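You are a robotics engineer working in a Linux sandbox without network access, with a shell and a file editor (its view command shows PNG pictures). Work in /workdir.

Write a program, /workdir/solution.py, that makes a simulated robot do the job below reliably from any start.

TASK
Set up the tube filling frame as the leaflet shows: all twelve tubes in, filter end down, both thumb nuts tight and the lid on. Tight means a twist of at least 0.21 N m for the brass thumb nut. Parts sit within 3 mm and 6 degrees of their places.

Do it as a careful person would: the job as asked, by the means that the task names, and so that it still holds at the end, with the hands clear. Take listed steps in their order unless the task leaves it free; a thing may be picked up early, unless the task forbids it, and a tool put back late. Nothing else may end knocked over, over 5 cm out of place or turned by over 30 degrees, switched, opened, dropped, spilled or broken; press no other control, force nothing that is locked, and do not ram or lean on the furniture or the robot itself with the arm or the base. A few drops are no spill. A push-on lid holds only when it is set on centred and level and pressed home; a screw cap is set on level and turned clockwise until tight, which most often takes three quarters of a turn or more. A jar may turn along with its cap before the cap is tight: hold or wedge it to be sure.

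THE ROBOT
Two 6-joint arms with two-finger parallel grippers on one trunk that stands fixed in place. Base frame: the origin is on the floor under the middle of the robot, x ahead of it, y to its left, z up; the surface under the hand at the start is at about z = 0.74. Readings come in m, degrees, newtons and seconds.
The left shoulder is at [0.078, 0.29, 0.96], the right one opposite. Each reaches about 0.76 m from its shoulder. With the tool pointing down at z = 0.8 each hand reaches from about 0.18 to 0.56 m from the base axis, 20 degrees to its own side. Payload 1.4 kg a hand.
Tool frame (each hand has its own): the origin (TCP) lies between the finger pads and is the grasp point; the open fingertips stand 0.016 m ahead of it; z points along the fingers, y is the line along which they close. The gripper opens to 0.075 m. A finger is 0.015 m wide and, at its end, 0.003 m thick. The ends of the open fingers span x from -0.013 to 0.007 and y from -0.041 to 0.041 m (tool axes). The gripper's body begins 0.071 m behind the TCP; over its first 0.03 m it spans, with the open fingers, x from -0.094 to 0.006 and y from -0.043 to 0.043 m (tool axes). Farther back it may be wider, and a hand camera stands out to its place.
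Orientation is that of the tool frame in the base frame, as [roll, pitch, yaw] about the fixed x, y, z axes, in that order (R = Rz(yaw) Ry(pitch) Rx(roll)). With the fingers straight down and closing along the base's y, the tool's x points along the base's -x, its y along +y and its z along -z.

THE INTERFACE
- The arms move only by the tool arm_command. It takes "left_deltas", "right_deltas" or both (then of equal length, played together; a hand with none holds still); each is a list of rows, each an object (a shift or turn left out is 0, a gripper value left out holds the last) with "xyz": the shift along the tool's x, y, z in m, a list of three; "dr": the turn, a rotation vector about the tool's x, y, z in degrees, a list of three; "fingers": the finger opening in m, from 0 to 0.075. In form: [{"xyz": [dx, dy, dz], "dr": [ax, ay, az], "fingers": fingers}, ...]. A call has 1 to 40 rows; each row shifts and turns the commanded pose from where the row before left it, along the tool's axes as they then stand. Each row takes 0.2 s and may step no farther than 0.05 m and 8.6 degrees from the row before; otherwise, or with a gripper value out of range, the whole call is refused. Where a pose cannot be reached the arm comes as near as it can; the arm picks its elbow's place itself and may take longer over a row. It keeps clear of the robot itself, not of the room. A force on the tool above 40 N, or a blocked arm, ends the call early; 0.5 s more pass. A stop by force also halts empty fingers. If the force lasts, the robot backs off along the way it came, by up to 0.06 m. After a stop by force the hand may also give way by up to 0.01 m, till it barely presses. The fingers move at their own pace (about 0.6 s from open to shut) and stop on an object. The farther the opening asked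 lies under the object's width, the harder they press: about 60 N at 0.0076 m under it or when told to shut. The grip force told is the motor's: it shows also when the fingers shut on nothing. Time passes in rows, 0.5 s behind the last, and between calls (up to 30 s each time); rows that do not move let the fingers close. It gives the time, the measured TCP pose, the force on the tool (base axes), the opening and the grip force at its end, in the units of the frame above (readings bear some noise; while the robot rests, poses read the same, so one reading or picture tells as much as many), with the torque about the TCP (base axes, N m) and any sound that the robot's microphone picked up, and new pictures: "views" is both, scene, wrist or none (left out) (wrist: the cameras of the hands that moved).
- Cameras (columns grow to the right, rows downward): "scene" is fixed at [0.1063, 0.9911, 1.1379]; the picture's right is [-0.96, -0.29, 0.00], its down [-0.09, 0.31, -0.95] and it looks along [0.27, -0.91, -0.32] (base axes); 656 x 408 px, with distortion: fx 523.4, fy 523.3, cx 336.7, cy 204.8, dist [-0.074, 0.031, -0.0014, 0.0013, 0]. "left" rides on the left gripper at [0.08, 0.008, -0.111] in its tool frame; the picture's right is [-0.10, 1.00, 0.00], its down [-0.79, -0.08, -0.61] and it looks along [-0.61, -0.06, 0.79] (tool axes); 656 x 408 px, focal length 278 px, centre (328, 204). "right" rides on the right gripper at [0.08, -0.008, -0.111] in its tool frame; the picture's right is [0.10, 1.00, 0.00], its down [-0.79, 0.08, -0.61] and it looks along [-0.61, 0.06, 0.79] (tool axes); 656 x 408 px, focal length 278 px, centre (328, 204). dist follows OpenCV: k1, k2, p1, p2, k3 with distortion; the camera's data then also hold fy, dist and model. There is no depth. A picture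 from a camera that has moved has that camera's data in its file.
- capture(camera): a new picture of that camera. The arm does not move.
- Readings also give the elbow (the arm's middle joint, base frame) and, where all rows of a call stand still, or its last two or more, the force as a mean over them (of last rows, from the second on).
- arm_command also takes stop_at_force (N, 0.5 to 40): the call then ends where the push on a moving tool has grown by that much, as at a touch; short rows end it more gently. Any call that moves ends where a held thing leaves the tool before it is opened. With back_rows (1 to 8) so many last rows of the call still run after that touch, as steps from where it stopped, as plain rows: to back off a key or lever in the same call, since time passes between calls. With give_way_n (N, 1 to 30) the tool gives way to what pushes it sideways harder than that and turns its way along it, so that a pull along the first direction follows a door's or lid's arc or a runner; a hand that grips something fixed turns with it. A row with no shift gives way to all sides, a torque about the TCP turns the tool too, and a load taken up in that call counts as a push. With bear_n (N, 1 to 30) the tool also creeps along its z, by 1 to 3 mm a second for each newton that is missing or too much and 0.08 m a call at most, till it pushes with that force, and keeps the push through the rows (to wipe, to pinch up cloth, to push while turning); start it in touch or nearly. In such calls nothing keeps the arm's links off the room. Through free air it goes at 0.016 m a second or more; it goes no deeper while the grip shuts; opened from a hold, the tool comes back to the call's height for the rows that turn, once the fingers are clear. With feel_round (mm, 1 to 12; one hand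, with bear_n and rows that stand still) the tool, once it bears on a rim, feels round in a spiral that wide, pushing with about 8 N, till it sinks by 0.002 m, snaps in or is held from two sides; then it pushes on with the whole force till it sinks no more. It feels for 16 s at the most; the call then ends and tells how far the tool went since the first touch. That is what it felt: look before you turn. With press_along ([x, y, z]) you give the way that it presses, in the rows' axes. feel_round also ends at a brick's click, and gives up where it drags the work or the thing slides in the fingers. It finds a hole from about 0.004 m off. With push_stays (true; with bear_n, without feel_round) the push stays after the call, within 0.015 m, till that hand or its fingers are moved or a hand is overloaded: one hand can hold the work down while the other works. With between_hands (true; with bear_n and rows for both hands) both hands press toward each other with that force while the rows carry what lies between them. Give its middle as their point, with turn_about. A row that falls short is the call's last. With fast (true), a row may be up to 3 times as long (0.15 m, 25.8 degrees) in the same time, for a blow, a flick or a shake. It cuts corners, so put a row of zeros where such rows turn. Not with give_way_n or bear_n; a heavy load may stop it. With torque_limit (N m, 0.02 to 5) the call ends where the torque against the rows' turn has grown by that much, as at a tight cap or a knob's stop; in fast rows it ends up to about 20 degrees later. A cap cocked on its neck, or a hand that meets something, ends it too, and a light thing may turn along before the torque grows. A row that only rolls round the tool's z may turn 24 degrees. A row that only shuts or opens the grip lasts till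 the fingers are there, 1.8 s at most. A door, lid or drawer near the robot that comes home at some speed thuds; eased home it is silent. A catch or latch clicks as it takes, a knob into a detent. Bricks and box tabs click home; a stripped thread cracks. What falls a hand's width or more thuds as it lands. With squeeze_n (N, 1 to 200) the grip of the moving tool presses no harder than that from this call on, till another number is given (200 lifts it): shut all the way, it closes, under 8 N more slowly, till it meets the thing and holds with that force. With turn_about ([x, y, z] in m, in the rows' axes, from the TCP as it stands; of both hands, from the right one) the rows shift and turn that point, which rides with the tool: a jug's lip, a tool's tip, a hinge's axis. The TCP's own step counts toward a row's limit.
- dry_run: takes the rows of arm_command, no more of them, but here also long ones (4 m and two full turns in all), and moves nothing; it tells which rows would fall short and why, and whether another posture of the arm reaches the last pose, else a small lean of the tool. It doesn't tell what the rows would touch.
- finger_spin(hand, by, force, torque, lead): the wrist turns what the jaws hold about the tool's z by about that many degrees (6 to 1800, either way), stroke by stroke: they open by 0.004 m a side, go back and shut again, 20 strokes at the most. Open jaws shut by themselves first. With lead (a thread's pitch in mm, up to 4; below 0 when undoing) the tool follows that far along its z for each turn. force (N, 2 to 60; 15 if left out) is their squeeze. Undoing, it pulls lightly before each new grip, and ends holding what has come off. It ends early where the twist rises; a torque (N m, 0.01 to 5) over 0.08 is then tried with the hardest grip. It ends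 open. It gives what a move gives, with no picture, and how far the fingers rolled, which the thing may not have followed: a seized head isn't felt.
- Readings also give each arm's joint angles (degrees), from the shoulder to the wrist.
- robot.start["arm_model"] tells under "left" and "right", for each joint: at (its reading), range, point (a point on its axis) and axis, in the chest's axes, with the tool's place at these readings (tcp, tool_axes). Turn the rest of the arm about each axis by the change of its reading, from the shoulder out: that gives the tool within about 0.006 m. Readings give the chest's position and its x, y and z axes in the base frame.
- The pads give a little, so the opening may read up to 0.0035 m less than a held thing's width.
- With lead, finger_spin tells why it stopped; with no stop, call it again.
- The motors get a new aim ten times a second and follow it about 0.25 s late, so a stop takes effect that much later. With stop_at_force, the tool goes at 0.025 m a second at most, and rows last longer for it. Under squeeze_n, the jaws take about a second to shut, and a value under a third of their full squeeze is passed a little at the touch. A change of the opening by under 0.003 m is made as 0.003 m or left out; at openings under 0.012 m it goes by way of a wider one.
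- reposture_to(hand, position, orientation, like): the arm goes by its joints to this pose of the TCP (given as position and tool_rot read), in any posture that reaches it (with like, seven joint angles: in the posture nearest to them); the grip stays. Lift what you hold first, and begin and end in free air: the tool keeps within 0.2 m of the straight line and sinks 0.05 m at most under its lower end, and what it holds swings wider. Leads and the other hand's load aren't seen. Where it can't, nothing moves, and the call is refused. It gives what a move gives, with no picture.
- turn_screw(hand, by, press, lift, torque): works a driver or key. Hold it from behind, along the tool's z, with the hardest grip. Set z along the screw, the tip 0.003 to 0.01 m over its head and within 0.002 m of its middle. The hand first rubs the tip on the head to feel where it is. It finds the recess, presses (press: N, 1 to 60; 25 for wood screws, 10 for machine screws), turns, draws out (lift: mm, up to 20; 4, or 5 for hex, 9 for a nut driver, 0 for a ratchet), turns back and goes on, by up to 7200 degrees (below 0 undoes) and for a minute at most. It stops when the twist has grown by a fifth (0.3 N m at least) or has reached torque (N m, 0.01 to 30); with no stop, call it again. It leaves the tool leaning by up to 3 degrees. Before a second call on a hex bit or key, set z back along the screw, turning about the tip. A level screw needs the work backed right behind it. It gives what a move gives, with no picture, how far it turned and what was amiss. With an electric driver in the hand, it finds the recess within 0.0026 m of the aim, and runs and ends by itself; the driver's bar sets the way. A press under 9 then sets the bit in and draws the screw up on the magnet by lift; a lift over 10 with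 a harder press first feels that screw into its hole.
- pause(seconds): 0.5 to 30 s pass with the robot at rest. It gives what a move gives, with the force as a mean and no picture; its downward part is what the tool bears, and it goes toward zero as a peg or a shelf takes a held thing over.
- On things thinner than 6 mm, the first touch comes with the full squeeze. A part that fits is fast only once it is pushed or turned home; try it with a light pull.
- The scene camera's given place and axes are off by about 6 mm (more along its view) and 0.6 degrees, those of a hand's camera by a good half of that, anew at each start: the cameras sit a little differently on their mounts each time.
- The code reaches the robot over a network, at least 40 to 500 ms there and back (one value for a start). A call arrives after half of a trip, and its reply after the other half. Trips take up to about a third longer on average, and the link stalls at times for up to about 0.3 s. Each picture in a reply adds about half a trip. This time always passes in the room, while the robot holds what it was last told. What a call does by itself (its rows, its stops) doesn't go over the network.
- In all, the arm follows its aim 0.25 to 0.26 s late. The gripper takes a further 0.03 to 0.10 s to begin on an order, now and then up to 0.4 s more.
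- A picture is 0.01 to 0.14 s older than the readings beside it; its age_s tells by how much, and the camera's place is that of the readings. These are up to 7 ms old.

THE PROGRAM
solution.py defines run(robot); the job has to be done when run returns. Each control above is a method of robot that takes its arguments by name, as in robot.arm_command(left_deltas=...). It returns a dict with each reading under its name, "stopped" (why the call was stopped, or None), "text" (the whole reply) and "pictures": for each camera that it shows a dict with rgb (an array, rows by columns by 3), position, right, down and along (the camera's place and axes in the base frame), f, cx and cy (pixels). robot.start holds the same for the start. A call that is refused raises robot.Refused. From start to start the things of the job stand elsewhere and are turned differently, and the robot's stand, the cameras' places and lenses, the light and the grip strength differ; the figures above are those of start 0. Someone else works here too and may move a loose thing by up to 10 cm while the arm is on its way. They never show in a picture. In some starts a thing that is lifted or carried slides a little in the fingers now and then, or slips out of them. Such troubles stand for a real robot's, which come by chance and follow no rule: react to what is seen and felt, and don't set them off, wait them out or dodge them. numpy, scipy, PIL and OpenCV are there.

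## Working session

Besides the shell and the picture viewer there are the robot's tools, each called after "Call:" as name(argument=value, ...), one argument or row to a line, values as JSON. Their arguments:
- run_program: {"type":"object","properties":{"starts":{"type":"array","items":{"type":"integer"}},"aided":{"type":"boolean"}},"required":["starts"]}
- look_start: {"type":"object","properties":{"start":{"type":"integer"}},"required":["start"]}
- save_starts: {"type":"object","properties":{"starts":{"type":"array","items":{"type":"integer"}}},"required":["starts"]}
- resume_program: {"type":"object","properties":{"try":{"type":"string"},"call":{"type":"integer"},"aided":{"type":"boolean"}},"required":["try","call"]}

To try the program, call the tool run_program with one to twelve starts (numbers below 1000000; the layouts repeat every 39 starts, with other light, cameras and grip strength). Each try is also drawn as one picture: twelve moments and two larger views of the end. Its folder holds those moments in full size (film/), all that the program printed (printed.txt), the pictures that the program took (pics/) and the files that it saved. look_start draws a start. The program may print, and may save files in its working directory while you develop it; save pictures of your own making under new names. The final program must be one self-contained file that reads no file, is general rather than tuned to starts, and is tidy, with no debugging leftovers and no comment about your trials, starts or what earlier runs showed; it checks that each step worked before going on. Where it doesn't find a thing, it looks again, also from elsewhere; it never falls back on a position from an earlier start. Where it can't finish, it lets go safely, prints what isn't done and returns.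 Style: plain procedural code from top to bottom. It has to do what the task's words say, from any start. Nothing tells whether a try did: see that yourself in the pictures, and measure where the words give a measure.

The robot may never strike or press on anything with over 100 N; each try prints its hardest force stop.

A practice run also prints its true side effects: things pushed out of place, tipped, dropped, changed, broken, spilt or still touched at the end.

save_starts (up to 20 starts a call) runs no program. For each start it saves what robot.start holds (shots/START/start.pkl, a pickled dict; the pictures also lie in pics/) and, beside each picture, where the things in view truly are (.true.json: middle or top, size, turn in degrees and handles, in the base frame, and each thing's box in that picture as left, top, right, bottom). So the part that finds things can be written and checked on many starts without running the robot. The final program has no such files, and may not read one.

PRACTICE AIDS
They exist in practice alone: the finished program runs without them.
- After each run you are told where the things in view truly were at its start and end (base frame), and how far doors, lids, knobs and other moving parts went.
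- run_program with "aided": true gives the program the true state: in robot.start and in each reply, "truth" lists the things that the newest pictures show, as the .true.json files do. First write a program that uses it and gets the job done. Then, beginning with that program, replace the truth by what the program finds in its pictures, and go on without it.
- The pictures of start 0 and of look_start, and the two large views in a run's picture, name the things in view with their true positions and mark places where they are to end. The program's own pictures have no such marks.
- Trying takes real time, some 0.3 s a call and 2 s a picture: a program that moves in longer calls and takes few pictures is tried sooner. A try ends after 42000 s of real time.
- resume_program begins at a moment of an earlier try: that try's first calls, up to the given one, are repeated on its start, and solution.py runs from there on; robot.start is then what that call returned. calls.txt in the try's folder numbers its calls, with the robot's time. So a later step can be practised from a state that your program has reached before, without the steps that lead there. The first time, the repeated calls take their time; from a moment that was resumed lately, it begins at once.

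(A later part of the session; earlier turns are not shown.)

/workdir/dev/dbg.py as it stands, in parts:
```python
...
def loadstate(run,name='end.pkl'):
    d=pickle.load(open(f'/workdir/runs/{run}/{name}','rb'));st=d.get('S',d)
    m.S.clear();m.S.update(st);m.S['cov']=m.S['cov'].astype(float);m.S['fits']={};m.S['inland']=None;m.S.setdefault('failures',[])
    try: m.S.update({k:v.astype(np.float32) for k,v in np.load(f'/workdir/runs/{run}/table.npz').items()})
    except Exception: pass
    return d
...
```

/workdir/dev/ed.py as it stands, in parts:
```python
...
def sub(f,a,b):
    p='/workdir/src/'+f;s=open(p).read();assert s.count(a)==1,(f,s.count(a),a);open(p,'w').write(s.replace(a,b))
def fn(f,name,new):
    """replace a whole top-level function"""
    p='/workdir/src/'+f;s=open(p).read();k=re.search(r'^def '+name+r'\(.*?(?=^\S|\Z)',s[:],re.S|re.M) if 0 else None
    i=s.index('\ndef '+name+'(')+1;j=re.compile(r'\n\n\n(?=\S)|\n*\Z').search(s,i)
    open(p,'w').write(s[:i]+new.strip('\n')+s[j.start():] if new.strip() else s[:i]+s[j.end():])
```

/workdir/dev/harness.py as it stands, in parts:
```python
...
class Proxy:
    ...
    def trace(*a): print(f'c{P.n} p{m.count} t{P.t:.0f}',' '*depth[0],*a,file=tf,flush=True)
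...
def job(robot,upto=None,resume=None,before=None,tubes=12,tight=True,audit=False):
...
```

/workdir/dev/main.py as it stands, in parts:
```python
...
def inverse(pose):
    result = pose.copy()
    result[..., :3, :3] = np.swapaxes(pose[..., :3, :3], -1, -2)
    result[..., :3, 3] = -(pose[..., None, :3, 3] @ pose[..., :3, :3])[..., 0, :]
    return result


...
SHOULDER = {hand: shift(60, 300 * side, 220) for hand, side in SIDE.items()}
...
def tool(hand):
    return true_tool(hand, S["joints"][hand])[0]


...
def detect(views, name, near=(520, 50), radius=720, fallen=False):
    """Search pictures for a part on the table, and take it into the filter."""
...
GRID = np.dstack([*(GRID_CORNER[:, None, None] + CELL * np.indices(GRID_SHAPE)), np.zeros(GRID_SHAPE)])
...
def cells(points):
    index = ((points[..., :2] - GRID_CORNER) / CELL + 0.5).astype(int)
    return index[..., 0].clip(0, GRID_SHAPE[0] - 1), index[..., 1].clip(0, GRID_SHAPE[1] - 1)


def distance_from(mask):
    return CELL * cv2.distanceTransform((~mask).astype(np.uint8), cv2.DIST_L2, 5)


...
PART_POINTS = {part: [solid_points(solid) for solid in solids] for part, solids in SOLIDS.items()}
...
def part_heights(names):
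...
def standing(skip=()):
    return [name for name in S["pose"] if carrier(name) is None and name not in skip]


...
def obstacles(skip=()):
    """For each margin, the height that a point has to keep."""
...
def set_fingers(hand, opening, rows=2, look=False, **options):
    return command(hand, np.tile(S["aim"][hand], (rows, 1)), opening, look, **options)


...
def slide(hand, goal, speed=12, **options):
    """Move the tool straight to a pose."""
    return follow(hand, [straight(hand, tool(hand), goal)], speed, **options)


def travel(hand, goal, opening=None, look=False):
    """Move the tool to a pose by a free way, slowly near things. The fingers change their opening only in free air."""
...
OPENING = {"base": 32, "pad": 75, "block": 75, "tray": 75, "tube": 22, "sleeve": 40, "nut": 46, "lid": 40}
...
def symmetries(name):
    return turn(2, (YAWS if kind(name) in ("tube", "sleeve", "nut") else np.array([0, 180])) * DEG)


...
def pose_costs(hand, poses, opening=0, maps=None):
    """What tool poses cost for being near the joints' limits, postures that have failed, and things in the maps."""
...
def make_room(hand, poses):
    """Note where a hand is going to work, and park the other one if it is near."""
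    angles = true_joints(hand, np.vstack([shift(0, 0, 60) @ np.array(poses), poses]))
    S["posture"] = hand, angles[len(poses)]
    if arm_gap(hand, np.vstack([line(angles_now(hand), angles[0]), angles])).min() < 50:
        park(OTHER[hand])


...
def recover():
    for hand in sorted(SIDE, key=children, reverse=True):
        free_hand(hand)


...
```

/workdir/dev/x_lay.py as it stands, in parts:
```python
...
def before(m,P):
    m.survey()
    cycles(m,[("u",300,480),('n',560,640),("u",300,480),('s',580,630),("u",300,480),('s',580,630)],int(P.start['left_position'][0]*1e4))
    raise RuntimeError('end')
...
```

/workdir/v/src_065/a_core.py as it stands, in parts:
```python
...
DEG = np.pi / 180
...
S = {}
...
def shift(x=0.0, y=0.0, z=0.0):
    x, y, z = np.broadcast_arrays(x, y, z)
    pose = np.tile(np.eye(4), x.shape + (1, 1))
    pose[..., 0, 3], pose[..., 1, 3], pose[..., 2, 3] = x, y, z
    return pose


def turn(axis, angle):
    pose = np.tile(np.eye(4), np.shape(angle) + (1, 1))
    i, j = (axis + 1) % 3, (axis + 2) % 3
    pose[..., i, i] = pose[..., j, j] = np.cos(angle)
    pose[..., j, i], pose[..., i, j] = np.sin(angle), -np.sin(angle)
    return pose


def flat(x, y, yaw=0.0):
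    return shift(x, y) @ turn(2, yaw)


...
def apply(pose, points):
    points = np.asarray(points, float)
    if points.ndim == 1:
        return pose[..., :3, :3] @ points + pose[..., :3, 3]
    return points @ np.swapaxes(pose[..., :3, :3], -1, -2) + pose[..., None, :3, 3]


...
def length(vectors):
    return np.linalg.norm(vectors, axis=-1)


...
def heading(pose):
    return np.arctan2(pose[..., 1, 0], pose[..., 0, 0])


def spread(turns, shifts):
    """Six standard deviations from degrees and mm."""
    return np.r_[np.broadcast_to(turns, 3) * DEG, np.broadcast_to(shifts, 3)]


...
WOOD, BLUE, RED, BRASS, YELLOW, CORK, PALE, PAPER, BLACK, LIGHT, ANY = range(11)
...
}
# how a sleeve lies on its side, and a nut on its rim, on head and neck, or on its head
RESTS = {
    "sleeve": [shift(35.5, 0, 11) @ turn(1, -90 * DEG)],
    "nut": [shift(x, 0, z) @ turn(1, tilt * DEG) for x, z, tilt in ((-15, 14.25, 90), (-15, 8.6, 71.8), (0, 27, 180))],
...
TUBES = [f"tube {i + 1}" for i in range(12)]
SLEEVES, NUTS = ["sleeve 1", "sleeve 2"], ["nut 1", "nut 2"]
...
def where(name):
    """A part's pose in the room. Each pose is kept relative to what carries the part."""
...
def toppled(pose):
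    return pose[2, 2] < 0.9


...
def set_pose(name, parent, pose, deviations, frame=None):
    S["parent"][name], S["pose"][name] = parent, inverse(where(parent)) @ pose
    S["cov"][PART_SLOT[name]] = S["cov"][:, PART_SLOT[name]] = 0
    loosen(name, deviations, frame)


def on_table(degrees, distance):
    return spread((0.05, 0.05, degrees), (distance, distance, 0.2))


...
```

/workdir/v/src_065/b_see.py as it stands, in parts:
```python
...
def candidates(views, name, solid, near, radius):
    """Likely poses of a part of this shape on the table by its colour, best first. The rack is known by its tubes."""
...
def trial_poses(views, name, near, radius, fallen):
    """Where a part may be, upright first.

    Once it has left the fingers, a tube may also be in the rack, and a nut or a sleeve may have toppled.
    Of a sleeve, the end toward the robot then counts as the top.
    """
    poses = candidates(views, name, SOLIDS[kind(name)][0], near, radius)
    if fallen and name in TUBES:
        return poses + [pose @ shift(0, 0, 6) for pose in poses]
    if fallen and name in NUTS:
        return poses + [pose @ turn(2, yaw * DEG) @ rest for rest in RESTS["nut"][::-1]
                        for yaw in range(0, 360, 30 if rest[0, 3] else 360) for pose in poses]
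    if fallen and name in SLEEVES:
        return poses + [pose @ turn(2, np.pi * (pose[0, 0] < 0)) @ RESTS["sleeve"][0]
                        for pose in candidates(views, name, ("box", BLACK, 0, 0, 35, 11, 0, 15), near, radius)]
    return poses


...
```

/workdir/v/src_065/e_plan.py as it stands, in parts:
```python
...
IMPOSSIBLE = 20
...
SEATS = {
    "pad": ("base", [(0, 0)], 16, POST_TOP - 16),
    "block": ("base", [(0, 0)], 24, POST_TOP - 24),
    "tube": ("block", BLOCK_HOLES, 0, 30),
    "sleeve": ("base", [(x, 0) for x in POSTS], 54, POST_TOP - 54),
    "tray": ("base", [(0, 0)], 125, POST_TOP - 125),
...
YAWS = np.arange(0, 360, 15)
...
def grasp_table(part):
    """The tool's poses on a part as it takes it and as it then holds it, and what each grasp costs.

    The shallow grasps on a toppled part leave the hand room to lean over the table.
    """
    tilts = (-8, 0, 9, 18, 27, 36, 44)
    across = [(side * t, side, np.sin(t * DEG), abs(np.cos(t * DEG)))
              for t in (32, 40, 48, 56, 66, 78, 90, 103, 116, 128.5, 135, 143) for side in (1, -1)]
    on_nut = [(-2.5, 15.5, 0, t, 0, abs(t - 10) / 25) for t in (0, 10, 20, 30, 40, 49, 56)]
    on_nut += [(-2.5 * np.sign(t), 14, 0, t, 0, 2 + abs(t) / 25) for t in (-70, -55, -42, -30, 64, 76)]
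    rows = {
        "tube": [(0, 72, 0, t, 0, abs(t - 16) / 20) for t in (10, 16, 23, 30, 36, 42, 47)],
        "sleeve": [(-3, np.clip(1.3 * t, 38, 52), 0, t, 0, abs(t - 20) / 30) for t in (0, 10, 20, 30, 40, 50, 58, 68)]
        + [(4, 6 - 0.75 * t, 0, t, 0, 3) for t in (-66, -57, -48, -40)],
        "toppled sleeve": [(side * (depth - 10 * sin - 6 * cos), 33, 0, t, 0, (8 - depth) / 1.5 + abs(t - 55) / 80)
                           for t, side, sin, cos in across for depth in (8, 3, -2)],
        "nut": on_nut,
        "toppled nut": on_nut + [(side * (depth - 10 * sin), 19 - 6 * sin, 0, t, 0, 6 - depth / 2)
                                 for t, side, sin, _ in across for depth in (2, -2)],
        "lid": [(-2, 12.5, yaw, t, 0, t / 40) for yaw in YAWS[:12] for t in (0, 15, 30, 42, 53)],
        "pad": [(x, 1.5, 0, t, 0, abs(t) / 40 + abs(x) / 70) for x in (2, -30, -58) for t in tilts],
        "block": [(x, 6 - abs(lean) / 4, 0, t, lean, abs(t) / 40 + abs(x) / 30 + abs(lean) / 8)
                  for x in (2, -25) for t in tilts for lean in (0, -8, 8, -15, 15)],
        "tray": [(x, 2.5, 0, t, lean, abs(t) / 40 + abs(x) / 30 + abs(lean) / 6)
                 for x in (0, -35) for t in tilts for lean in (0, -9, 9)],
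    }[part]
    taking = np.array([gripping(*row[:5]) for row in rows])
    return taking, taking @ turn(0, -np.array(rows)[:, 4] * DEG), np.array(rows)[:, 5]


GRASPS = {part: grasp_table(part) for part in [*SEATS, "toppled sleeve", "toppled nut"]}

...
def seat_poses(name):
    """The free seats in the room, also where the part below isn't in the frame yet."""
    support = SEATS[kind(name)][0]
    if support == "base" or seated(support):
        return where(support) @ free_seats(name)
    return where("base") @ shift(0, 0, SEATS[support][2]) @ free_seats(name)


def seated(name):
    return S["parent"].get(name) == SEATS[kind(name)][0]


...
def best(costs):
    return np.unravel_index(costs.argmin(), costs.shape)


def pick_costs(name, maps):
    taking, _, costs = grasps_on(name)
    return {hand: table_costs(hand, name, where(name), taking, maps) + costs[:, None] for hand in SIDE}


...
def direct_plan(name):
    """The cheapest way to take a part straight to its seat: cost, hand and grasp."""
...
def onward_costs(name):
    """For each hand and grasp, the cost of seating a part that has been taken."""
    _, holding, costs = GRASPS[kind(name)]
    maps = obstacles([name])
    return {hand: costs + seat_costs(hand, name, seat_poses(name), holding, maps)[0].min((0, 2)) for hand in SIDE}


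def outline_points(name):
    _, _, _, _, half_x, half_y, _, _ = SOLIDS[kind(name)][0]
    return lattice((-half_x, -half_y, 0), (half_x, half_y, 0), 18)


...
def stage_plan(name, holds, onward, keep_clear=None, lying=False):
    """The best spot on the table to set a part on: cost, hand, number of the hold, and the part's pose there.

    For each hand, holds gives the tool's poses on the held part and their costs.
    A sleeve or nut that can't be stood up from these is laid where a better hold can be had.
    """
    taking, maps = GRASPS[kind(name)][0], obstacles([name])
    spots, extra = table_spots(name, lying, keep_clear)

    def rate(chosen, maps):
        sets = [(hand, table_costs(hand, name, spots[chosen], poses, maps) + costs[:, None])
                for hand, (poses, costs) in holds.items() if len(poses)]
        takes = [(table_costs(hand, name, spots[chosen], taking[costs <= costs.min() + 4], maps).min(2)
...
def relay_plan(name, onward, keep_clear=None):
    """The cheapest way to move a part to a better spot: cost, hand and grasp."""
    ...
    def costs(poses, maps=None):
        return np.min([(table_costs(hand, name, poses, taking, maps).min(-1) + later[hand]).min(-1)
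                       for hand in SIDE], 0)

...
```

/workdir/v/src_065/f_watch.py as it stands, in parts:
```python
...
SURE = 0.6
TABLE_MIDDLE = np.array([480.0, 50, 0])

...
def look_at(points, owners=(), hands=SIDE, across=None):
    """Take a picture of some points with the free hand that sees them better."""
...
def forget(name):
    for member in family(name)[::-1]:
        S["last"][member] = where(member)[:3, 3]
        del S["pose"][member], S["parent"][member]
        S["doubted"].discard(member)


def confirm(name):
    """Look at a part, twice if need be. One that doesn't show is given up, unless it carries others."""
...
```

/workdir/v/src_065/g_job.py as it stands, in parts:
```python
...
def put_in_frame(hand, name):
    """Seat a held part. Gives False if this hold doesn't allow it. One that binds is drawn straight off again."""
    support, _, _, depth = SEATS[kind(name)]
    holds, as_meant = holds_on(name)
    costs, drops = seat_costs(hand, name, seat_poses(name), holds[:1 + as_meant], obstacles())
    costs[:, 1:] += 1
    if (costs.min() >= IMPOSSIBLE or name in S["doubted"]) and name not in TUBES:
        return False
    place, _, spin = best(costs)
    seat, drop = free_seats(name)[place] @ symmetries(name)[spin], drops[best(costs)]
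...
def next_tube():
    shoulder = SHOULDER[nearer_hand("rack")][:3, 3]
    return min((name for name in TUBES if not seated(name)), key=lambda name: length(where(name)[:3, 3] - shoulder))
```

```bash
cd /workdir/dev; export PYTHONPATH=.:$PYTHONPATH; grep -n '"last"\|TABLE_MIDDLE\|RESTS\|in TUBES' ../src/*.py | cut -c1-170; cat > e2.py <<'E'
from ed import *
sub('f_watch.py','TABLE_MIDDLE = np.array([480.0, 50, 0])','TABLE_MIDDLE = shift(480, 50)')
sub('f_watch.py','S["last"][member] = where(member)[:3, 3]','S["last"][member] = where(member)')
fn('f_watch.py','search','''def landing(name, pose):
    """How a part comes to lie that falls level from a pose: with its middle as low as the things below let it."""
    tilts = np.arange(-30, 31, 2) * DEG
    poses = flat(*pose[:2, 3], heading(pose)) @ turn(0, tilts)[:, None] @ turn(1, tilts)
    points = apply(poses, outline_points(name, 6))
    lifts = (obstacles([name])[0][cells(points)] - points[..., 2]).max(-1)
    lowest = best(lifts - 10 * poses[..., 2, 2])
    return shift(0, 0, lifts[lowest]) @ poses[lowest]


def guesses(name, last):
    """Where a part may be other than on the table: on a seat near its last place, or on the parts below that."""
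    support = SEATS[kind(name)][0]
    for seat in seat_poses(name) if support == "base" or seated(support) else ():
        if length((seat - last)[:2, 3]) < 20:
            yield support, seat, spread(0.5, (0.5, 0.5, 2))
    pose = landing(name, shift(*S["random"].normal(0, 6 * max(len(S["failures"]) - 1, 0), 2)) @ last)
    if 4 < pose[2, 3] < last[2, 3] + 10 and not toppled(pose):
        yield None, pose, spread((4, 4, 10), (15, 15, 3))


def search(name):
    """Find a part that isn't where it was thought to be: near its last place first, then all over the table."""
    last, views = where(name) if name in S["pose"] else S["last"].get(name, TABLE_MIDDLE), []
    for guess in guesses(name, last) if kind(name) in SEATS else ():
        set_pose(name, *guess)
        if confirm(name):
            return
    for radius in (60, 110, 110, 160, 220, 300, 700, 700, 700, 700, 700, 700):
        spots = GRID[::10, ::10][(S["inland"][::10, ::10] > 0)]
        distances = length(spots[:, :2] - last[:2, 3])
        spots = spots[distances < max(radius, distances.min() + 60)]
        middle = spots[S["random"].integers(len(spots))] if radius > 150 else spots.mean(0)
        views = views[-5:] + [look_at(spots[length(spots - middle) < 120])]
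        if len(views) > 1 and detect(views, name, last[:2, 3], radius + 60, fallen=True) and confirm(name):
            return
    raise RuntimeError(f"the {kind(name)} is nowhere to be seen")
''')
sub('e_plan.py','''def outline_points(name):''','def outline_points(name, spacing=18):')
sub('e_plan.py','(half_x, half_y, 0), 18)','(half_x, half_y, 0), spacing)')
sub('e_plan.py','''        "lid": [(-2, 12.5, yaw, t, 0, t / 40) for yaw in YAWS[:12] for t in (0, 15, 30, 42, 53)],
''','''        "lid": [(-2, 12.5, yaw, t, 0, t / 40) for yaw in YAWS[:12] for t in (0, 15, 30, 42, 53)]
        + [(-2, 20, yaw, t, 0, 6 + t / 40) for yaw in YAWS[:12:2] for t in (0, 22, 42)],
''')
E
python3 e2.py; python3 -c "import build"; sed -n '/^def heading/,/^$/p' ../src/a_core.py; cat x_lay.py | sed -n 30,60p; ls ../runs/062_start1200/ck | sort -n | tr '\n' ' '; grep "persist" ../runs/062_start1200/trace.txt | cut -c1-60 | tr '\n' ';'
```

```text
../src/a_core.py:228:RESTS = {
../src/b_see.py:489:    if fallen and name in TUBES:
../src/b_see.py:492:        return poses + [pose @ turn(2, yaw * DEG) @ rest for rest in RESTS["nut"][::-1]
../src/b_see.py:495:        return poses + [pose @ turn(2, np.pi * (pose[0, 0] < 0)) @ RESTS["sleeve"][0]
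../src/b_see.py:508:    worst = sorted(np.mean(found) for member, found in shares.items() if found and member in TUBES)[:2]
../src/e_plan.py:62:    return GRASPS["toppled " + kind(name) if kind(name) in RESTS and toppled(where(name)) else kind(name)]
../src/e_plan.py:100:    drops = np.arange(0, 61, 6) if sliding else np.array([8 * (name in TUBES)])
../src/e_plan.py:190:        spots = spots @ RESTS[kind(name)][0]
../src/e_plan.py:226:    if len(plans) == 1 and kind(name) in RESTS and not lying:
../src/f_watch.py:4:TABLE_MIDDLE = np.array([480.0, 50, 0])
../src/f_watch.py:141:        S["last"][member] = where(member)[:3, 3]
../src/f_watch.py:157:    centre, views = where(name)[:3, 3] if name in S["pose"] else S["last"].get(name, TABLE_MIDDLE), []
../src/g_job.py:89:    set_fingers(hand, OPENING[kind(name)] - 3 * (name in TUBES), 4)
../src/g_job.py:177:    if (costs.min() >= IMPOSSIBLE or name in S["doubted"]) and name not in TUBES:
../src/g_job.py:391:    return min((name for name in TUBES if not seated(name)), key=lambda name: length(where(name)[:3, 3] - shoulder))
def heading(pose):
    return np.arctan2(pose[..., 1, 0], pose[..., 0, 0])

                if min(m.table_costs(hh,n,spot@m.inverse(m.RESTS[k][0])@m.RESTS[k][1],G,maps).min() for hh in m.SIDE)>3: continue
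            for up in (0,5,10):
                c=m.table_costs(h,n,m.shift(0,0,up)@spot,Q[None],maps)[0]
                if c.min()<8: break
            else: continue
            break
        else: raise ZeroDivisionError('no spot')
        spot=spot@m.symmetries(n)[c.argmin()];goal=m.shift(0,0,up)@spot@Q;m.make_room(h,[goal]);m.travel(h,m.above(h,goal,22));m.come_down(h,goal,1.5)
        m.let_go(h,n,None,spot,m.on_table(4,4));m.forget(n);log.append(f'{k} r{r:.0f} psi{psi:.0f}:');return True
    def flip(n):
        h=m.carrier(n)
        if not h:
            if m.where(n)[2,2]<-.9: return True
            G=m.grasps_on(n)[0];rows=[i for i,x in enumerate(G) if -140<np.degrees(np.arctan2(x[0,2],-x[2,2]))<-100]
            P=m.pick_costs(n,m.obstacles());h=min(P,key=lambda h:P[h][rows].min());i,s=m.best(P[h][rows])
            if P[h][rows[i],s]>=20: raise ZeroDivisionError('no flip pick')
            m.pick(h,n,m.grasp_poses(n,rows[i],s));return False
        Q=m.inverse(m.S['pose'][n]);maps=m.obstacles([n]);room=m.distance_from((m.part_heights(m.standing([n]))>0)|(m.S['ground']>0))
        for _ in range(2000):
            spot=m.SHOULDER[h]@m.shift(0,0,-220)@m.turn(2,g.uniform(-50,50)*DEG)@m.flat(g.uniform(330,620),0)@m.shift(0,0,5)@m.turn(1,g.uniform(-28,28)*DEG)@m.RESTS['nut'][2];ix=m.cells(spot[None,:3,3])
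            if room[ix].min()<50 or m.S['inland'][ix].min()<50: continue
            c=m.table_costs(h,n,m.shift(0,0,3)@spot,Q[None],maps)[0]
            if c.min()<8: break
        else: raise ZeroDivisionError('no spot')
        spot=spot@m.symmetries(n)[c.argmin()];goal=m.shift(0,0,2)@spot@Q;spot=m.flat(*spot[:2,3])@m.RESTS['nut'][2];m.make_room(h,[goal]);m.travel(h,m.above(h,goal,22));m.come_down(h,goal,1.5)
        m.let_go(h,n,None,spot,m.on_table(4,4));m.forget(n);log.append(f'flipped r{m.length((spot-m.SHOULDER[h])[:2,3]):.0f}:');return True
    for kind,lo,hi in plan:
        log=[];n=min(m.SLEEVES if kind=='s' else m.NUTS,key=lambda n:m.reach_to(n) if n in m.S['pose'] else 1e4)
        if kind=='x': n='nut 1'
        try: kind!='x' and m.persist(lay,n,lo,hi);kind=='u' and m.persist(flip,n);m.persist(stand,n)
        except ZeroDivisionError as e: log.append(f'skip {e}')
17.pkl 70.pkl 135.pkl 154.pkl 193.pkl 214.pkl 247.pkl 271.pkl 316.pkl 341.pkl 378.pkl 395.pkl 415.pkl 434.pkl 451.pkl 469.pkl 508.pkl 532.pkl 556.pkl 577.pkl 671.pkl 741.pkl 861.pkl c17 p16 t60  persist station_base;c70 p30 t206  persist advance pad;c135 p50 t311  persist advance block;c154 p60 t357  persist advance tube 12;c193 p71 t416  persist advance tube 10;c214 p80 t452  persist advance tube 8;c247 p91 t502  persist advance tube 6;c271 p100 t549  persist advance tube 4;c316 p117 t603  persist advance tube 11;c341 p126 t642  persist advance tube 9;c378 p141 t693  persist advance tube 7;c395 p149 t728  persist advance tube 2;c415 p158 t764  persist advance tube 5;c434 p167 t798  persist advance tube 3;c451 p175 t833  persist advance tube 1;c469 p183 t869  persist advance sleeve 1;c508 p200 t931  persist advance sleeve 2;c532 p210 t980  persist advance tray;c556 p220 t1022  persist advance nut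 1;c577 p228 t1066  persist advance nut 2;c671 p266 t1226  persist tighten nut 1;c741 p281 t1479  persist tighten nut 2;c861 p304 t1790  persist advance lid;
```

```bash
cd /workdir/dev; export PYTHONPATH=.:$PYTHONPATH; cat > e3.py <<'E'
from ed import *
sub('f_watch.py','''    if 4 < pose[2, 3] < last[2, 3] + 10 and not toppled(pose):''','''    if 4 < pose[2, 3] < last[2, 3] + 10 and not toppled(pose) and name not in TUBES + SLEEVES:''')
sub('a_core.py','''# how a sleeve lies on its side, and a nut on its rim, on head and neck, or on its head
RESTS = {
''','''# how a tube or a sleeve lies on its side, and a nut on its rim, on head and neck, or on its head
RESTS = {
    "tube": [shift(65, 0, 3.9) @ turn(1, -90 * DEG)],
''')
sub('b_see.py','''    Once it has left the fingers, a tube may also be in the rack, and a nut or a sleeve may have toppled.
''','''    Once it has left the fingers, a tube may also be in the rack, and a tube, nut or sleeve may have toppled.
''')
sub('b_see.py','''        return poses + [pose @ shift(0, 0, 6) for pose in poses]
''','''        lying = candidates(views, name, ("box", PAPER, 0, 0, 35, 4, 0, 6), near, radius)
        return (poses + [pose @ shift(0, 0, 6) for pose in poses]
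                + [pose @ turn(2, yaw) @ RESTS["tube"][0] for pose in lying for yaw in (0, np.pi)])
''')
sub('e_plan.py','''        "sleeve": [(-3,''','''        "toppled tube": [(side * (2 - 10 * sin - 6 * cos), 70, 0, t, 0, abs(abs(t) - 45) / 40)
                         for t, side, sin, cos in across],
        "sleeve": [(-3,''')
sub('e_plan.py','''[*SEATS, "toppled sleeve", "toppled nut"]''','''[*SEATS, *("toppled " + part for part in RESTS)]''')
sub('e_plan.py','''A sleeve or nut that can't be stood up''','''A tube, sleeve or nut that can't be stood up''')
sub('g_job.py','''    """Seat a held part. Gives False if this hold doesn't allow it. One that binds is drawn straight off again."""''','''    """Seat a held part. Gives False if this hold doesn't allow it, though a tube from the rack is always tried.

    A part that binds on the way down is drawn straight off again.
    """''')
sub('g_job.py','''    if (costs.min() >= IMPOSSIBLE or name in S["doubted"]) and name not in TUBES:''','''    if (costs.min() >= IMPOSSIBLE or name in S["doubted"]) and (name not in TUBES or name in S["last"]):''')
E
python3 e3.py; python3 -c "import build"; cat > t131.py <<'E'
"""planner on lying tubes"""
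from dbg import *
import glob,sys,os,collections
g=np.random.default_rng(int(sys.argv[1]));runs=[r.split('/')[-1] for r in sorted(glob.glob('/workdir/runs/0[56][25689]_*')) if os.path.exists(r+'/ck') and len(os.listdir(r+'/ck'))>20]
def tilt(G): return np.degrees(np.arctan2(np.sign(G[:2,2]@-G[:2,0]*-1 if 0 else -(G[2,0]))*np.hypot(*G[:2,2]),-G[2,2]))
for it in range(int(sys.argv[2])):
    run=g.choice(runs);cks=sorted(int(f[:-4]) for f in os.listdir(f'/workdir/runs/{run}/ck'));loadstate(run,f'ck/{cks[g.integers(4,14)]}.pkl')
    m.S['last']={k:m.shift(*v) if v.shape==(3,) else v for k,v in m.S['last'].items()}
    n=m.next_tube();m.forget(n);room=m.distance_from((m.part_heights(m.standing())>0)|(m.S['ground']>0))
    for _ in range(999):
        p=m.where('rack')[:2,3]+g.uniform(0,1)*(m.where('base')-m.where('rack'))[:2,3]+g.normal(0,70,2);P=m.flat(*p,g.uniform(-3.2,3.2))@m.RESTS['tube'][0];ix=m.cells(m.apply(P,m.PART_POINTS['tube'][0][::5].tolist()+m.PART_POINTS['tube'][1][::5].tolist()))
        if room[ix].min()>1 and m.S['inland'][ix].min()>0: break
    m.set_pose(n,None,P,m.on_table(1,1));log=[];t0=time.time()
    for k in range(4):
        c,h,gr=m.direct_plan(n)
        if c<20: log.append(f'direct {h[0]} t{tilt(gr[0]):.0f} c{c:.1f}');break
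        c,h,gr=m.relay_plan(n,m.onward_costs(n))
        if h is None: log.append('NONE pick %.0f'%min(x.min() for x in m.pick_costs(n,m.obstacles()).values()));break
        _,_,_,spot=m.stage_plan(n,{h:(gr[1][None],np.zeros(1))},m.onward_costs(n));log.append(f"{h[0]} t{tilt(gr[0]):.0f} {'lay' if m.toppled(spot) else 'stand'} c{c:.0f}");m.set_pose(n,None,spot,m.on_table(1,1))
    print(run[9:],p.round(),f'gap {room[ix].min():.0f}',' > '.join(log),f'{time.time()-t0:.0f}s',flush=True)
E
(timeout 500 python3 t131.py 1 16 > /tmp/a.txt 2>&1 &) ; timeout 500 python3 t131.py 2 16; sleep 5; cat /tmp/a.txt
```

```text
1202 [453.  36.] gap 8 NONE pick 21 0s
1146 [381. 131.] gap 4 NONE pick 21 0s
1121 [535. -33.] gap 79 r t-66 stand c3 > direct r t16 c2.4 1s
1098 [ 307. -188.] gap 2 r t-90 lay c14 > r t-48 stand c2 > direct r t16 c2.3 16s
1144 [498. 341.] gap 48 l t-66 stand c2 > direct l t16 c2.3 1s
1204 [286. 221.] gap 18 direct r t-66 c2.6 0s
1234 [427. 377.] gap 6 NONE pick 21 0s
1130 [490.  79.] gap 22 NONE pick 21 0s
1090 [621. 219.] gap 128 NONE pick 21 0s
1149 [416. 193.] gap 2 NONE pick 21 0s
1057 [518.  72.] gap 12 NONE pick 21 0s
1154 [345.  42.] gap 8 NONE pick 21 0s
1154 [313.  67.] gap 20 direct r t78 c3.1 0s
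1203 [445. 222.] gap 8 direct l t78 c3.1 0s
1182 [536.  39.] gap 54 direct l t-56 c4.2 0s
1091 [418. 252.] gap 18 NONE pick 21 0s
```

```bash
cd /workdir; cat > dev/x_drop.py <<'E'
import numpy as np,collections
def inject(m,P):
    put=m.put_in_frame;count=collections.Counter();g=np.random.default_rng(int(abs(P.start['left_position'][0])*1e4));DEG=m.DEG
    def drop(hand,name,pose):
        goal=pose@m.inverse(m.S['pose'][name]);m.make_room(hand,[goal]);m.travel(hand,goal)
        m.trace('DROP',name,pose[:3,3].round());m.set_fingers(hand,m.OPENING[m.kind(name)],3);m.slide(hand,m.shift(0,0,35)@m.tool(hand));m.set_fingers(hand,0,4);raise RuntimeError('injected slip')
    def put_in_frame(hand,name):
        k=m.kind(name);Q=m.inverse(m.S['pose'][name]);maps=m.obstacles()
        if k=='tube' and not count[name]:
            count[name]+=1;room=m.distance_from((m.part_heights(m.standing())>0)|(m.S['ground']>0))
            for _ in range(3000):
                p=m.where(name)[:2,3]+g.normal(0,150,2);ix=m.cells(p[None])
                if room[ix][0]<95 or m.S['inland'][ix][0]<110 or m.length(p-m.SHOULDER[hand][:2,3])>500: continue
                pose=m.shift(*p,25)@m.turn(2,g.uniform(-3.2,3.2))@m.turn(0,12*DEG)@m.symmetries(name);c=m.pose_costs(hand,pose@Q,22,maps)
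                if c.min()<2: drop(hand,name,pose[c.argmin()])
        if k=='lid' and count[k]<3:
            off=[m.flat(0,g.choice([-1,1])*g.uniform(10,20),g.normal(0,4)*DEG),m.flat(g.choice([-1,1])*g.uniform(25,50),g.normal(0,4),g.normal(0,5)*DEG),m.flat(g.normal(0,10),g.normal(0,6),g.choice([-1,1])*g.uniform(15,35)*DEG)][count[k]]
            pose=m.where('tray')@m.shift(0,0,65)@off@m.symmetries(name);c=m.pose_costs(hand,pose@Q,40,maps);count[k]+=1
            if c.min()<20: drop(hand,name,pose[c.argmin()])
        return put(hand,name)
    m.put_in_frame=put_in_frame
    per=m.persist
    def persist(step,*a):
        try: return per(step,*a)
        except RuntimeError as e:
            if not(a and m.kind(a[0])=='tube'): raise
            m.trace('SKIPTUBE',e);m.recover();m.set_pose(a[0],'block',m.where('block')@m.shift(0,-300,-900),m.spread(.1,.1));m.S['doubted'].discard(a[0])
    m.persist=persist
E
cat > solution.py <<'E'
import sys;sys.path.insert(0,'/workdir/dev')
import harness,x_drop
def run(robot): harness.job(robot,before=x_drop.inject,tubes=3,tight=False)
E
```

```text
(no output)
```

Call:
run_program(
  starts=[1287,1290,1293],
)

```text
start 1287: the program ran to its end; ended at 1516 s after 552 calls; force stops 0; side effects: none; picture: runs/066_start1287/film.png
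truly, at the start (base frame, m): filling frame base middle [0.391, -0.006, 0.816], turned -179.0 degrees; red rubber pad middle [0.568, 0.364, 0.744], turned -100.0 degrees; white tube block middle [0.447, 0.34, 0.755], turned -98.0 degrees; cork-tipped tube middle [0.317, 0.347, 0.796], turned -81.0 degrees; cork-tipped tube middle [0.322, 0.315, 0.796], turned -81.0 degrees; cork-tipped tube middle [0.327, 0.284, 0.796], turned -81.0 degrees; cork-tipped tube middle [0.331, 0.252, 0.796], turned -81.0 degrees; cork-tipped tube middle [0.336, 0.221, 0.796], turned -81.0 degrees; cork-tipped tube middle [0.341, 0.189, 0.796], turned -81.0 degrees; cork-tipped tube middle [0.281, 0.341, 0.796], turned -81.0 degrees; cork-tipped tube middle [0.286, 0.31, 0.796], turned -81.0 degrees; cork-tipped tube middle [0.291, 0.278, 0.796], turned -81.0 degrees; cork-tipped tube middle [0.296, 0.247, 0.796], turned -81.0 degrees; cork-tipped tube middle [0.301, 0.215, 0.796], turned -81.0 degrees; cork-tipped tube middle [0.306, 0.183, 0.796], turned -81.0 degrees; black sleeve middle [0.399, 0.164, 0.775], turned 71.0 degrees
truly, at the end (base frame, m): filling frame base middle [0.38, 0.044, 0.816], turned -156.0 degrees; red rubber pad middle [0.38, 0.044, 0.76], turned 24.0 degrees; white tube block middle [0.38, 0.044, 0.779], turned 24.0 degrees; cork-tipped tube middle [0.319, 0.347, 0.796], turned -82.0 degrees; cork-tipped tube middle [0.324, 0.315, 0.796], turned -82.0 degrees; cork-tipped tube middle [0.329, 0.284, 0.796], turned -82.0 degrees; cork-tipped tube middle [0.333, 0.252, 0.796], turned -82.0 degrees; cork-tipped tube middle [0.297, 0.247, 0.796], turned -82.0 degrees; cork-tipped tube middle [0.302, 0.215, 0.796], turned -82.0 degrees; cork-tipped tube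 middle [0.306, 0.184, 0.796], turned -82.0 degrees; black sleeve middle [0.278, -0.002, 0.83], turned 28.0 degrees; funnel tray middle [0.38, 0.044, 0.877], turned -156.0 degrees; yellow lid middle [0.374, 0.056, 0.903], turned -153.0 degrees; brass thumb nut middle [0.278, -0.002, 0.896], turned 118.0 degrees; wooden tube rack middle [0.313, 0.265, 0.755], turned -82.0 degrees
FAILED the lid is nowhere to be seen
done to ['nut 2'] 552 calls 1515 s 160 cpu 15 retries 296 MB

start 1290: the program ran to its end; ended at 1248 s after 533 calls; force stops 0; side effects: none; picture: runs/066_start1290/film.png
truly, at the start (base frame, m): filling frame base middle [0.531, 0.087, 0.816], turned -93.0 degrees; red rubber pad middle [0.652, 0.332, 0.744], turned 94.0 degrees; white tube block middle [0.503, 0.415, 0.755], turned -79.0 degrees; cork-tipped tube middle [0.366, 0.454, 0.796], turned -85.0 degrees; cork-tipped tube middle [0.368, 0.422, 0.796], turned -85.0 degrees; cork-tipped tube middle [0.371, 0.391, 0.796], turned -85.0 degrees; cork-tipped tube middle [0.374, 0.359, 0.796], turned -85.0 degrees; cork-tipped tube middle [0.377, 0.327, 0.796], turned -85.0 degrees; cork-tipped tube middle [0.38, 0.295, 0.796], turned -85.0 degrees; cork-tipped tube middle [0.33, 0.451, 0.796], turned -85.0 degrees; cork-tipped tube middle [0.333, 0.419, 0.796], turned -85.0 degrees; cork-tipped tube middle [0.335, 0.387, 0.796], turned -85.0 degrees; cork-tipped tube middle [0.338, 0.356, 0.796], turned -85.0 degrees; cork-tipped tube middle [0.341, 0.324, 0.796], turned -85.0 degrees; cork-tipped tube middle [0.344, 0.292, 0.796], turned -85.0 degrees; black sleeve middle [0.441, 0.136, 0.775], turned 148.0 degrees
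truly, at the end (base frame, m): filling frame base middle [0.412, 0.061, 0.816], turned -132.0 degrees; red rubber pad middle [0.412, 0.061, 0.76], turned 48.0 degrees; white tube block middle [0.412, 0.06, 0.779], turned 48.0 degrees; cork-tipped tube middle [0.366, 0.455, 0.796], turned -84.0 degrees; cork-tipped tube middle [0.37, 0.423, 0.796], turned -84.0 degrees; cork-tipped tube middle [0.373, 0.391, 0.796], turned -84.0 degrees; cork-tipped tube middle [0.376, 0.359, 0.796], turned -84.0 degrees; cork-tipped tube middle [0.379, 0.327, 0.796], turned -84.0 degrees; cork-tipped tube middle [0.383, 0.296, 0.796], turned -84.0 degrees; cork-tipped tube middle [0.331, 0.451, 0.796], turned -84.0 degrees; cork-tipped tube middle [0.334, 0.419, 0.796], turned -84.0 degrees; cork-tipped tube middle [0.337, 0.387, 0.796], turned -84.0 degrees; cork-tipped tube middle [0.451, 0.083, 0.814], turned 19.0 degrees; cork-tipped tube middle [0.469, 0.104, 0.814], turned -71.0 degrees; cork-tipped tube middle [0.432, 0.062, 0.814], turned -86.0 degrees; black sleeve middle [0.486, 0.145, 0.829], turned 148.0 degrees
FAILED the lid is out of reach
done to ['nut 2'] 533 calls 1248 s 153 cpu 12 retries 335 MB

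start 1293: the program ran to its end; ended at 1552 s after 668 calls; force stops 0; side effects: none; picture: runs/066_start1293/film.png
truly, at the start (base frame, m): filling frame base middle [0.486, -0.165, 0.816], turned -90.0 degrees; red rubber pad middle [0.608, 0.31, 0.744], turned -93.0 degrees; white tube block middle [0.521, 0.265, 0.755], turned -87.0 degrees; cork-tipped tube middle [0.376, 0.298, 0.796], turned -84.0 degrees; cork-tipped tube middle [0.379, 0.267, 0.796], turned -84.0 degrees; cork-tipped tube middle [0.383, 0.235, 0.796], turned -84.0 degrees; cork-tipped tube middle [0.386, 0.203, 0.796], turned -84.0 degrees; cork-tipped tube middle [0.39, 0.171, 0.796], turned -84.0 degrees; cork-tipped tube middle [0.393, 0.139, 0.796], turned -84.0 degrees; cork-tipped tube middle [0.34, 0.294, 0.796], turned -84.0 degrees; cork-tipped tube middle [0.344, 0.263, 0.796], turned -84.0 degrees; cork-tipped tube middle [0.347, 0.231, 0.796], turned -84.0 degrees; cork-tipped tube middle [0.351, 0.199, 0.796], turned -84.0 degrees; cork-tipped tube middle [0.354, 0.167, 0.796], turned -84.0 degrees; cork-tipped tube middle [0.358, 0.135, 0.796], turned -84.0 degrees; black sleeve middle [0.371, -0.453, 0.775], turned -99.0 degrees
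truly, at the end (base frame, m): filling frame base middle [0.388, -0.143, 0.816], turned -52.0 degrees; red rubber pad middle [0.388, -0.144, 0.76], turned -52.0 degrees; white tube block middle [0.388, -0.143, 0.779], turned -52.0 degrees; cork-tipped tube middle [0.421, -0.207, 0.814], turned -121.0 degrees; cork-tipped tube middle [0.386, 0.266, 0.796], turned -86.0 degrees; cork-tipped tube middle [0.388, 0.234, 0.796], turned -86.0 degrees; cork-tipped tube middle [0.391, 0.202, 0.796], turned -86.0 degrees; cork-tipped tube middle [0.393, 0.17, 0.796], turned -86.0 degrees; cork-tipped tube middle [0.395, 0.138, 0.796], turned -86.0 degrees; cork-tipped tube middle [0.403, -0.185, 0.814], turned -157.0 degrees; cork-tipped tube middle [0.443, -0.189, 0.814], turned -76.0 degrees; cork-tipped tube middle [0.584, 0.418, 0.744], turned 15.0 degrees; cork-tipped tube middle [0.355, 0.2, 0.796], turned -86.0 degrees; cork-tipped tube middle [0.357, 0.168, 0.796], turned -86.0 degrees; cork-tipped tube middle [0.359, 0.136, 0.796], turned -86.0 degrees; black sleeve middle [0.457, -0.231, 0.829], turned -62.0 degrees
done to ['lid'] 668 calls 1552 s 171 cpu 10 retries 356 MB
```

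```bash
cd /workdir; for s in 1287 1290 1293; do echo == $s; sed -n '/DROP/,$p' runs/066_start$s/trace.txt | grep -E "DROP|RAISE|SKIP|pick|let_go|  = [01]\.|persist" | grep -v -E "injected|sleeve|nut|tray [<(]|advance tray" | awk '{$3="";print}' | cut -c1-95 | head -60; done
```

```text
== 1287
c99 p50  DROP tube 12 [400. 488. 25.]
c106 p52  = 0.59
c107 p53  pick left tube 12 (<15,-0,83>,<15,-0,83>)
c134 p63  let_go left tube 12 block <448,63,23> #6
c136 p64  persist advance tube 10
c136 p64  pick left tube 10 (<-2,0,89>,<-2,0,89>)
c146 p66  DROP tube 10 [503. 385. 25.]
c153 p68  = 0.73
c154 p69  pick left tube 10 (<15,-0,83>,<15,-0,83>)
c173 p77  let_go left tube 10 block <423,51,23> #6
c175 p78  persist advance tube 8
c175 p78  pick left tube 8 (<-0,2,89>,<-0,2,89>)
c185 p80  DROP tube 8 [384. 586. 25.]
c192 p82  = 0.7
c194 p84  pick left tube 8 (<15,-0,80>,<15,-0,80>)
c206 p88  RAISE the tube doesn't sit in the hand as it should
c212 p89  let_go left tube 8 None <292,584,4> #6
c214 p90  pick left tube 8 (<14,0,84>,<14,0,84>)
c227 p95  RAISE the tube doesn't sit in the hand as it should
c233 p97  let_go left tube 8 None <291,552,0> #6
c251 p113  RAISE the tube is nowhere to be seen
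c257 p117  = 0.56
c260 p120  = 0.64
c263 p123  = 0.73
c266 p126  = 0.73
c269 p129  = 0.73
c270 p130  = 0.92
c270 p130  pick left tube 8 (<15,-0,80>,<15,-0,80>)
c307 p142  let_go left tube 8 block <437,88,23> #6
c390 p178  let_go right tray base <379,46,126> #6
c450 p203  persist advance lid
c450 p203  pick right lid (<3,1,30>,<3,1,30>)
c458 p205  DROP lid [372. 61. 191.]
c464 p208  RAISE the lid doesn't sit in the hand as it should
c467 p208  DROP lid [378. 39. 191.]
c488 p224  RAISE the lid is nowhere to be seen
c504 p238  RAISE the lid is nowhere to be seen
c520 p252  RAISE the lid is nowhere to be seen
c536 p266  RAISE the lid is nowhere to be seen
c552 p280  RAISE the lid is nowhere to be seen
== 1290
c153 p57  DROP tube 9 [481. 428. 25.]
c160 p59  = 0.73
c161 p60  pick left tube 9 (<15,-0,73>,<15,-0,73>)
c177 p63  let_go left tube 9 None <466,401,4> #6
c179 p64  pick left tube 9 (<15,-0,80>,<15,-0,80>)
c204 p74  let_go left tube 9 block <467,102,24> #6
c206 p75  persist advance tube 7
c206 p75  pick left tube 7 (<-0,-2,89>,<-0,-2,89>)
c215 p77  DROP tube 7 [373. 611. 25.]
c222 p79  = 0.76
c223 p80  pick left tube 7 (<15,-0,73>,<15,-0,73>)
c235 p81  RAISE the fingers met 0 mm instead of the tube
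c244 p87  = 0.76
c245 p88  pick left tube 7 (<14,-0,66>,<14,-0,66>)
c261 p91  let_go left tube 7 None <403,559,4> #6
c263 p92  pick left tube 7 (<15,-0,85>,<15,-0,85>)
c294 p106  let_go left tube 7 block <449,81,24> #6
c296 p107  persist advance tube 11
c296 p107  pick left tube 11 (<-0,-2,89>,<-0,-2,89>)
c305 p109  DROP tube 11 [499. 381. 25.]
c312 p111  = 0.68
c313 p112  pick left tube 11 (<15,-0,73>,<15,-0,73>)
c330 p115  let_go left tube 11 None <469,352,4> #6
c332 p116  pick left tube 11 (<15,0,78>,<15,0,78>)
c344 p119  let_go left tube 11 None <520,369,4> #6
c346 p120  pick left tube 11 (<15,-0,80>,<15,-0,80>)
c369 p130  let_go left tube 11 block <430,60,24> #6
c435 p159  let_go right tray base <410,60,126> #6
c491 p181  persist advance lid
c491 p181  pick right lid (<-5,0,30>,<-5,0,30>)
c500 p183  DROP lid [401. 69. 191.]
c508 p186  pick left lid (<0,4,37>,<0,4,37>)
c517 p188  DROP lid [437. 95. 191.]
c533 p189  RAISE the lid is out of reach
== 1293
c154 p50  DROP tube 1 [537. 413. 25.]
c161 p52  = 0.79
c165 p56  pick left tube 1 (<14,0,84>,<14,0,84>)
c177 p61  RAISE the tube doesn't sit in the hand as it should
c184 p62  let_go left tube 1 None <419,47,0> #6
c192 p68  = 0.91
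c195 p71  = 0.66
c198 p74  = 0.95
c201 p77  = 0.72
c207 p83  = 0.65
c210 p86  = 0.57
c213 p89  RAISE the tube is nowhere to be seen
c217 p91  = 0.72
c220 p94  = 0.67
c223 p97  = 0.89
c226 p100  = 0.77
c229 p103  = 0.76
c232 p106  = 0.79
c235 p109  = 0.74
c238 p112  = 0.77
c239 p113  = 0.79
c239 p113  pick left tube 1 (<-2,-3,89>,<-2,-3,89>)
c245 p117  = 0.83
c247 p117  pick right tube 1 (<15,0,81>,<15,0,81>)
c258 p126  = 1.0
c261 p128  pick left tube 1 (<-1,-4,89>,<-1,-4,89>)
c287 p137  let_go left tube 1 block <417,-203,23> #6
c289 p138  persist advance tube 3
c289 p138  pick left tube 3 (<-4,-1,89>,<-4,-1,89>)
c298 p140  DROP tube 3 [514. 212. 25.]
c305 p142  = 0.71
c306 p143  pick left tube 3 (<15,0,81>,<15,0,81>)
c319 p146  let_go left tube 3 None <433,48,0> #6
c321 p147  pick right tube 3 (<-1,1,89>,<-1,1,89>)
c355 p161  let_go right tube 3 block <439,-185,23> #6
c357 p162  persist advance tube 5
c357 p162  pick left tube 5 (<-1,-3,89>,<-1,-3,89>)
c366 p164  DROP tube 5 [475. 384. 25.]
c373 p166  = 0.73
c374 p167  pick left tube 5 (<14,0,84>,<14,0,84>)
c384 p172  RAISE the tube doesn't sit in the hand as it should
c391 p173  let_go left tube 5 None <561,480,0> #6
c393 p174  pick left tube 5 (<1,3,89>,<1,3,89>)
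c408 p187  = 0.61
c411 p190  = 0.58
c414 p193  = 0.58
c418 p197  = 0.58
c422 p201  = 0.79
c424 p202  pick left tube 5 (<15,-0,80>,<15,-0,80>)
c446 p211  let_go left tube 5 block <400,-181,23> #6
c547 p245  let_go right tray base <385,-139,126> #6
c618 p272  persist advance lid
c618 p272  pick right lid (<1,2,28>,<1,2,28>)
c626 p274  DROP lid [ 400. -127. 191.]
c630 p274  DROP lid [ 410. -165. 191.]
c634 p274  DROP lid [ 383. -137. 191.]
c642 p277  pick right lid (<0,4,37>,<0,4,37>)
```

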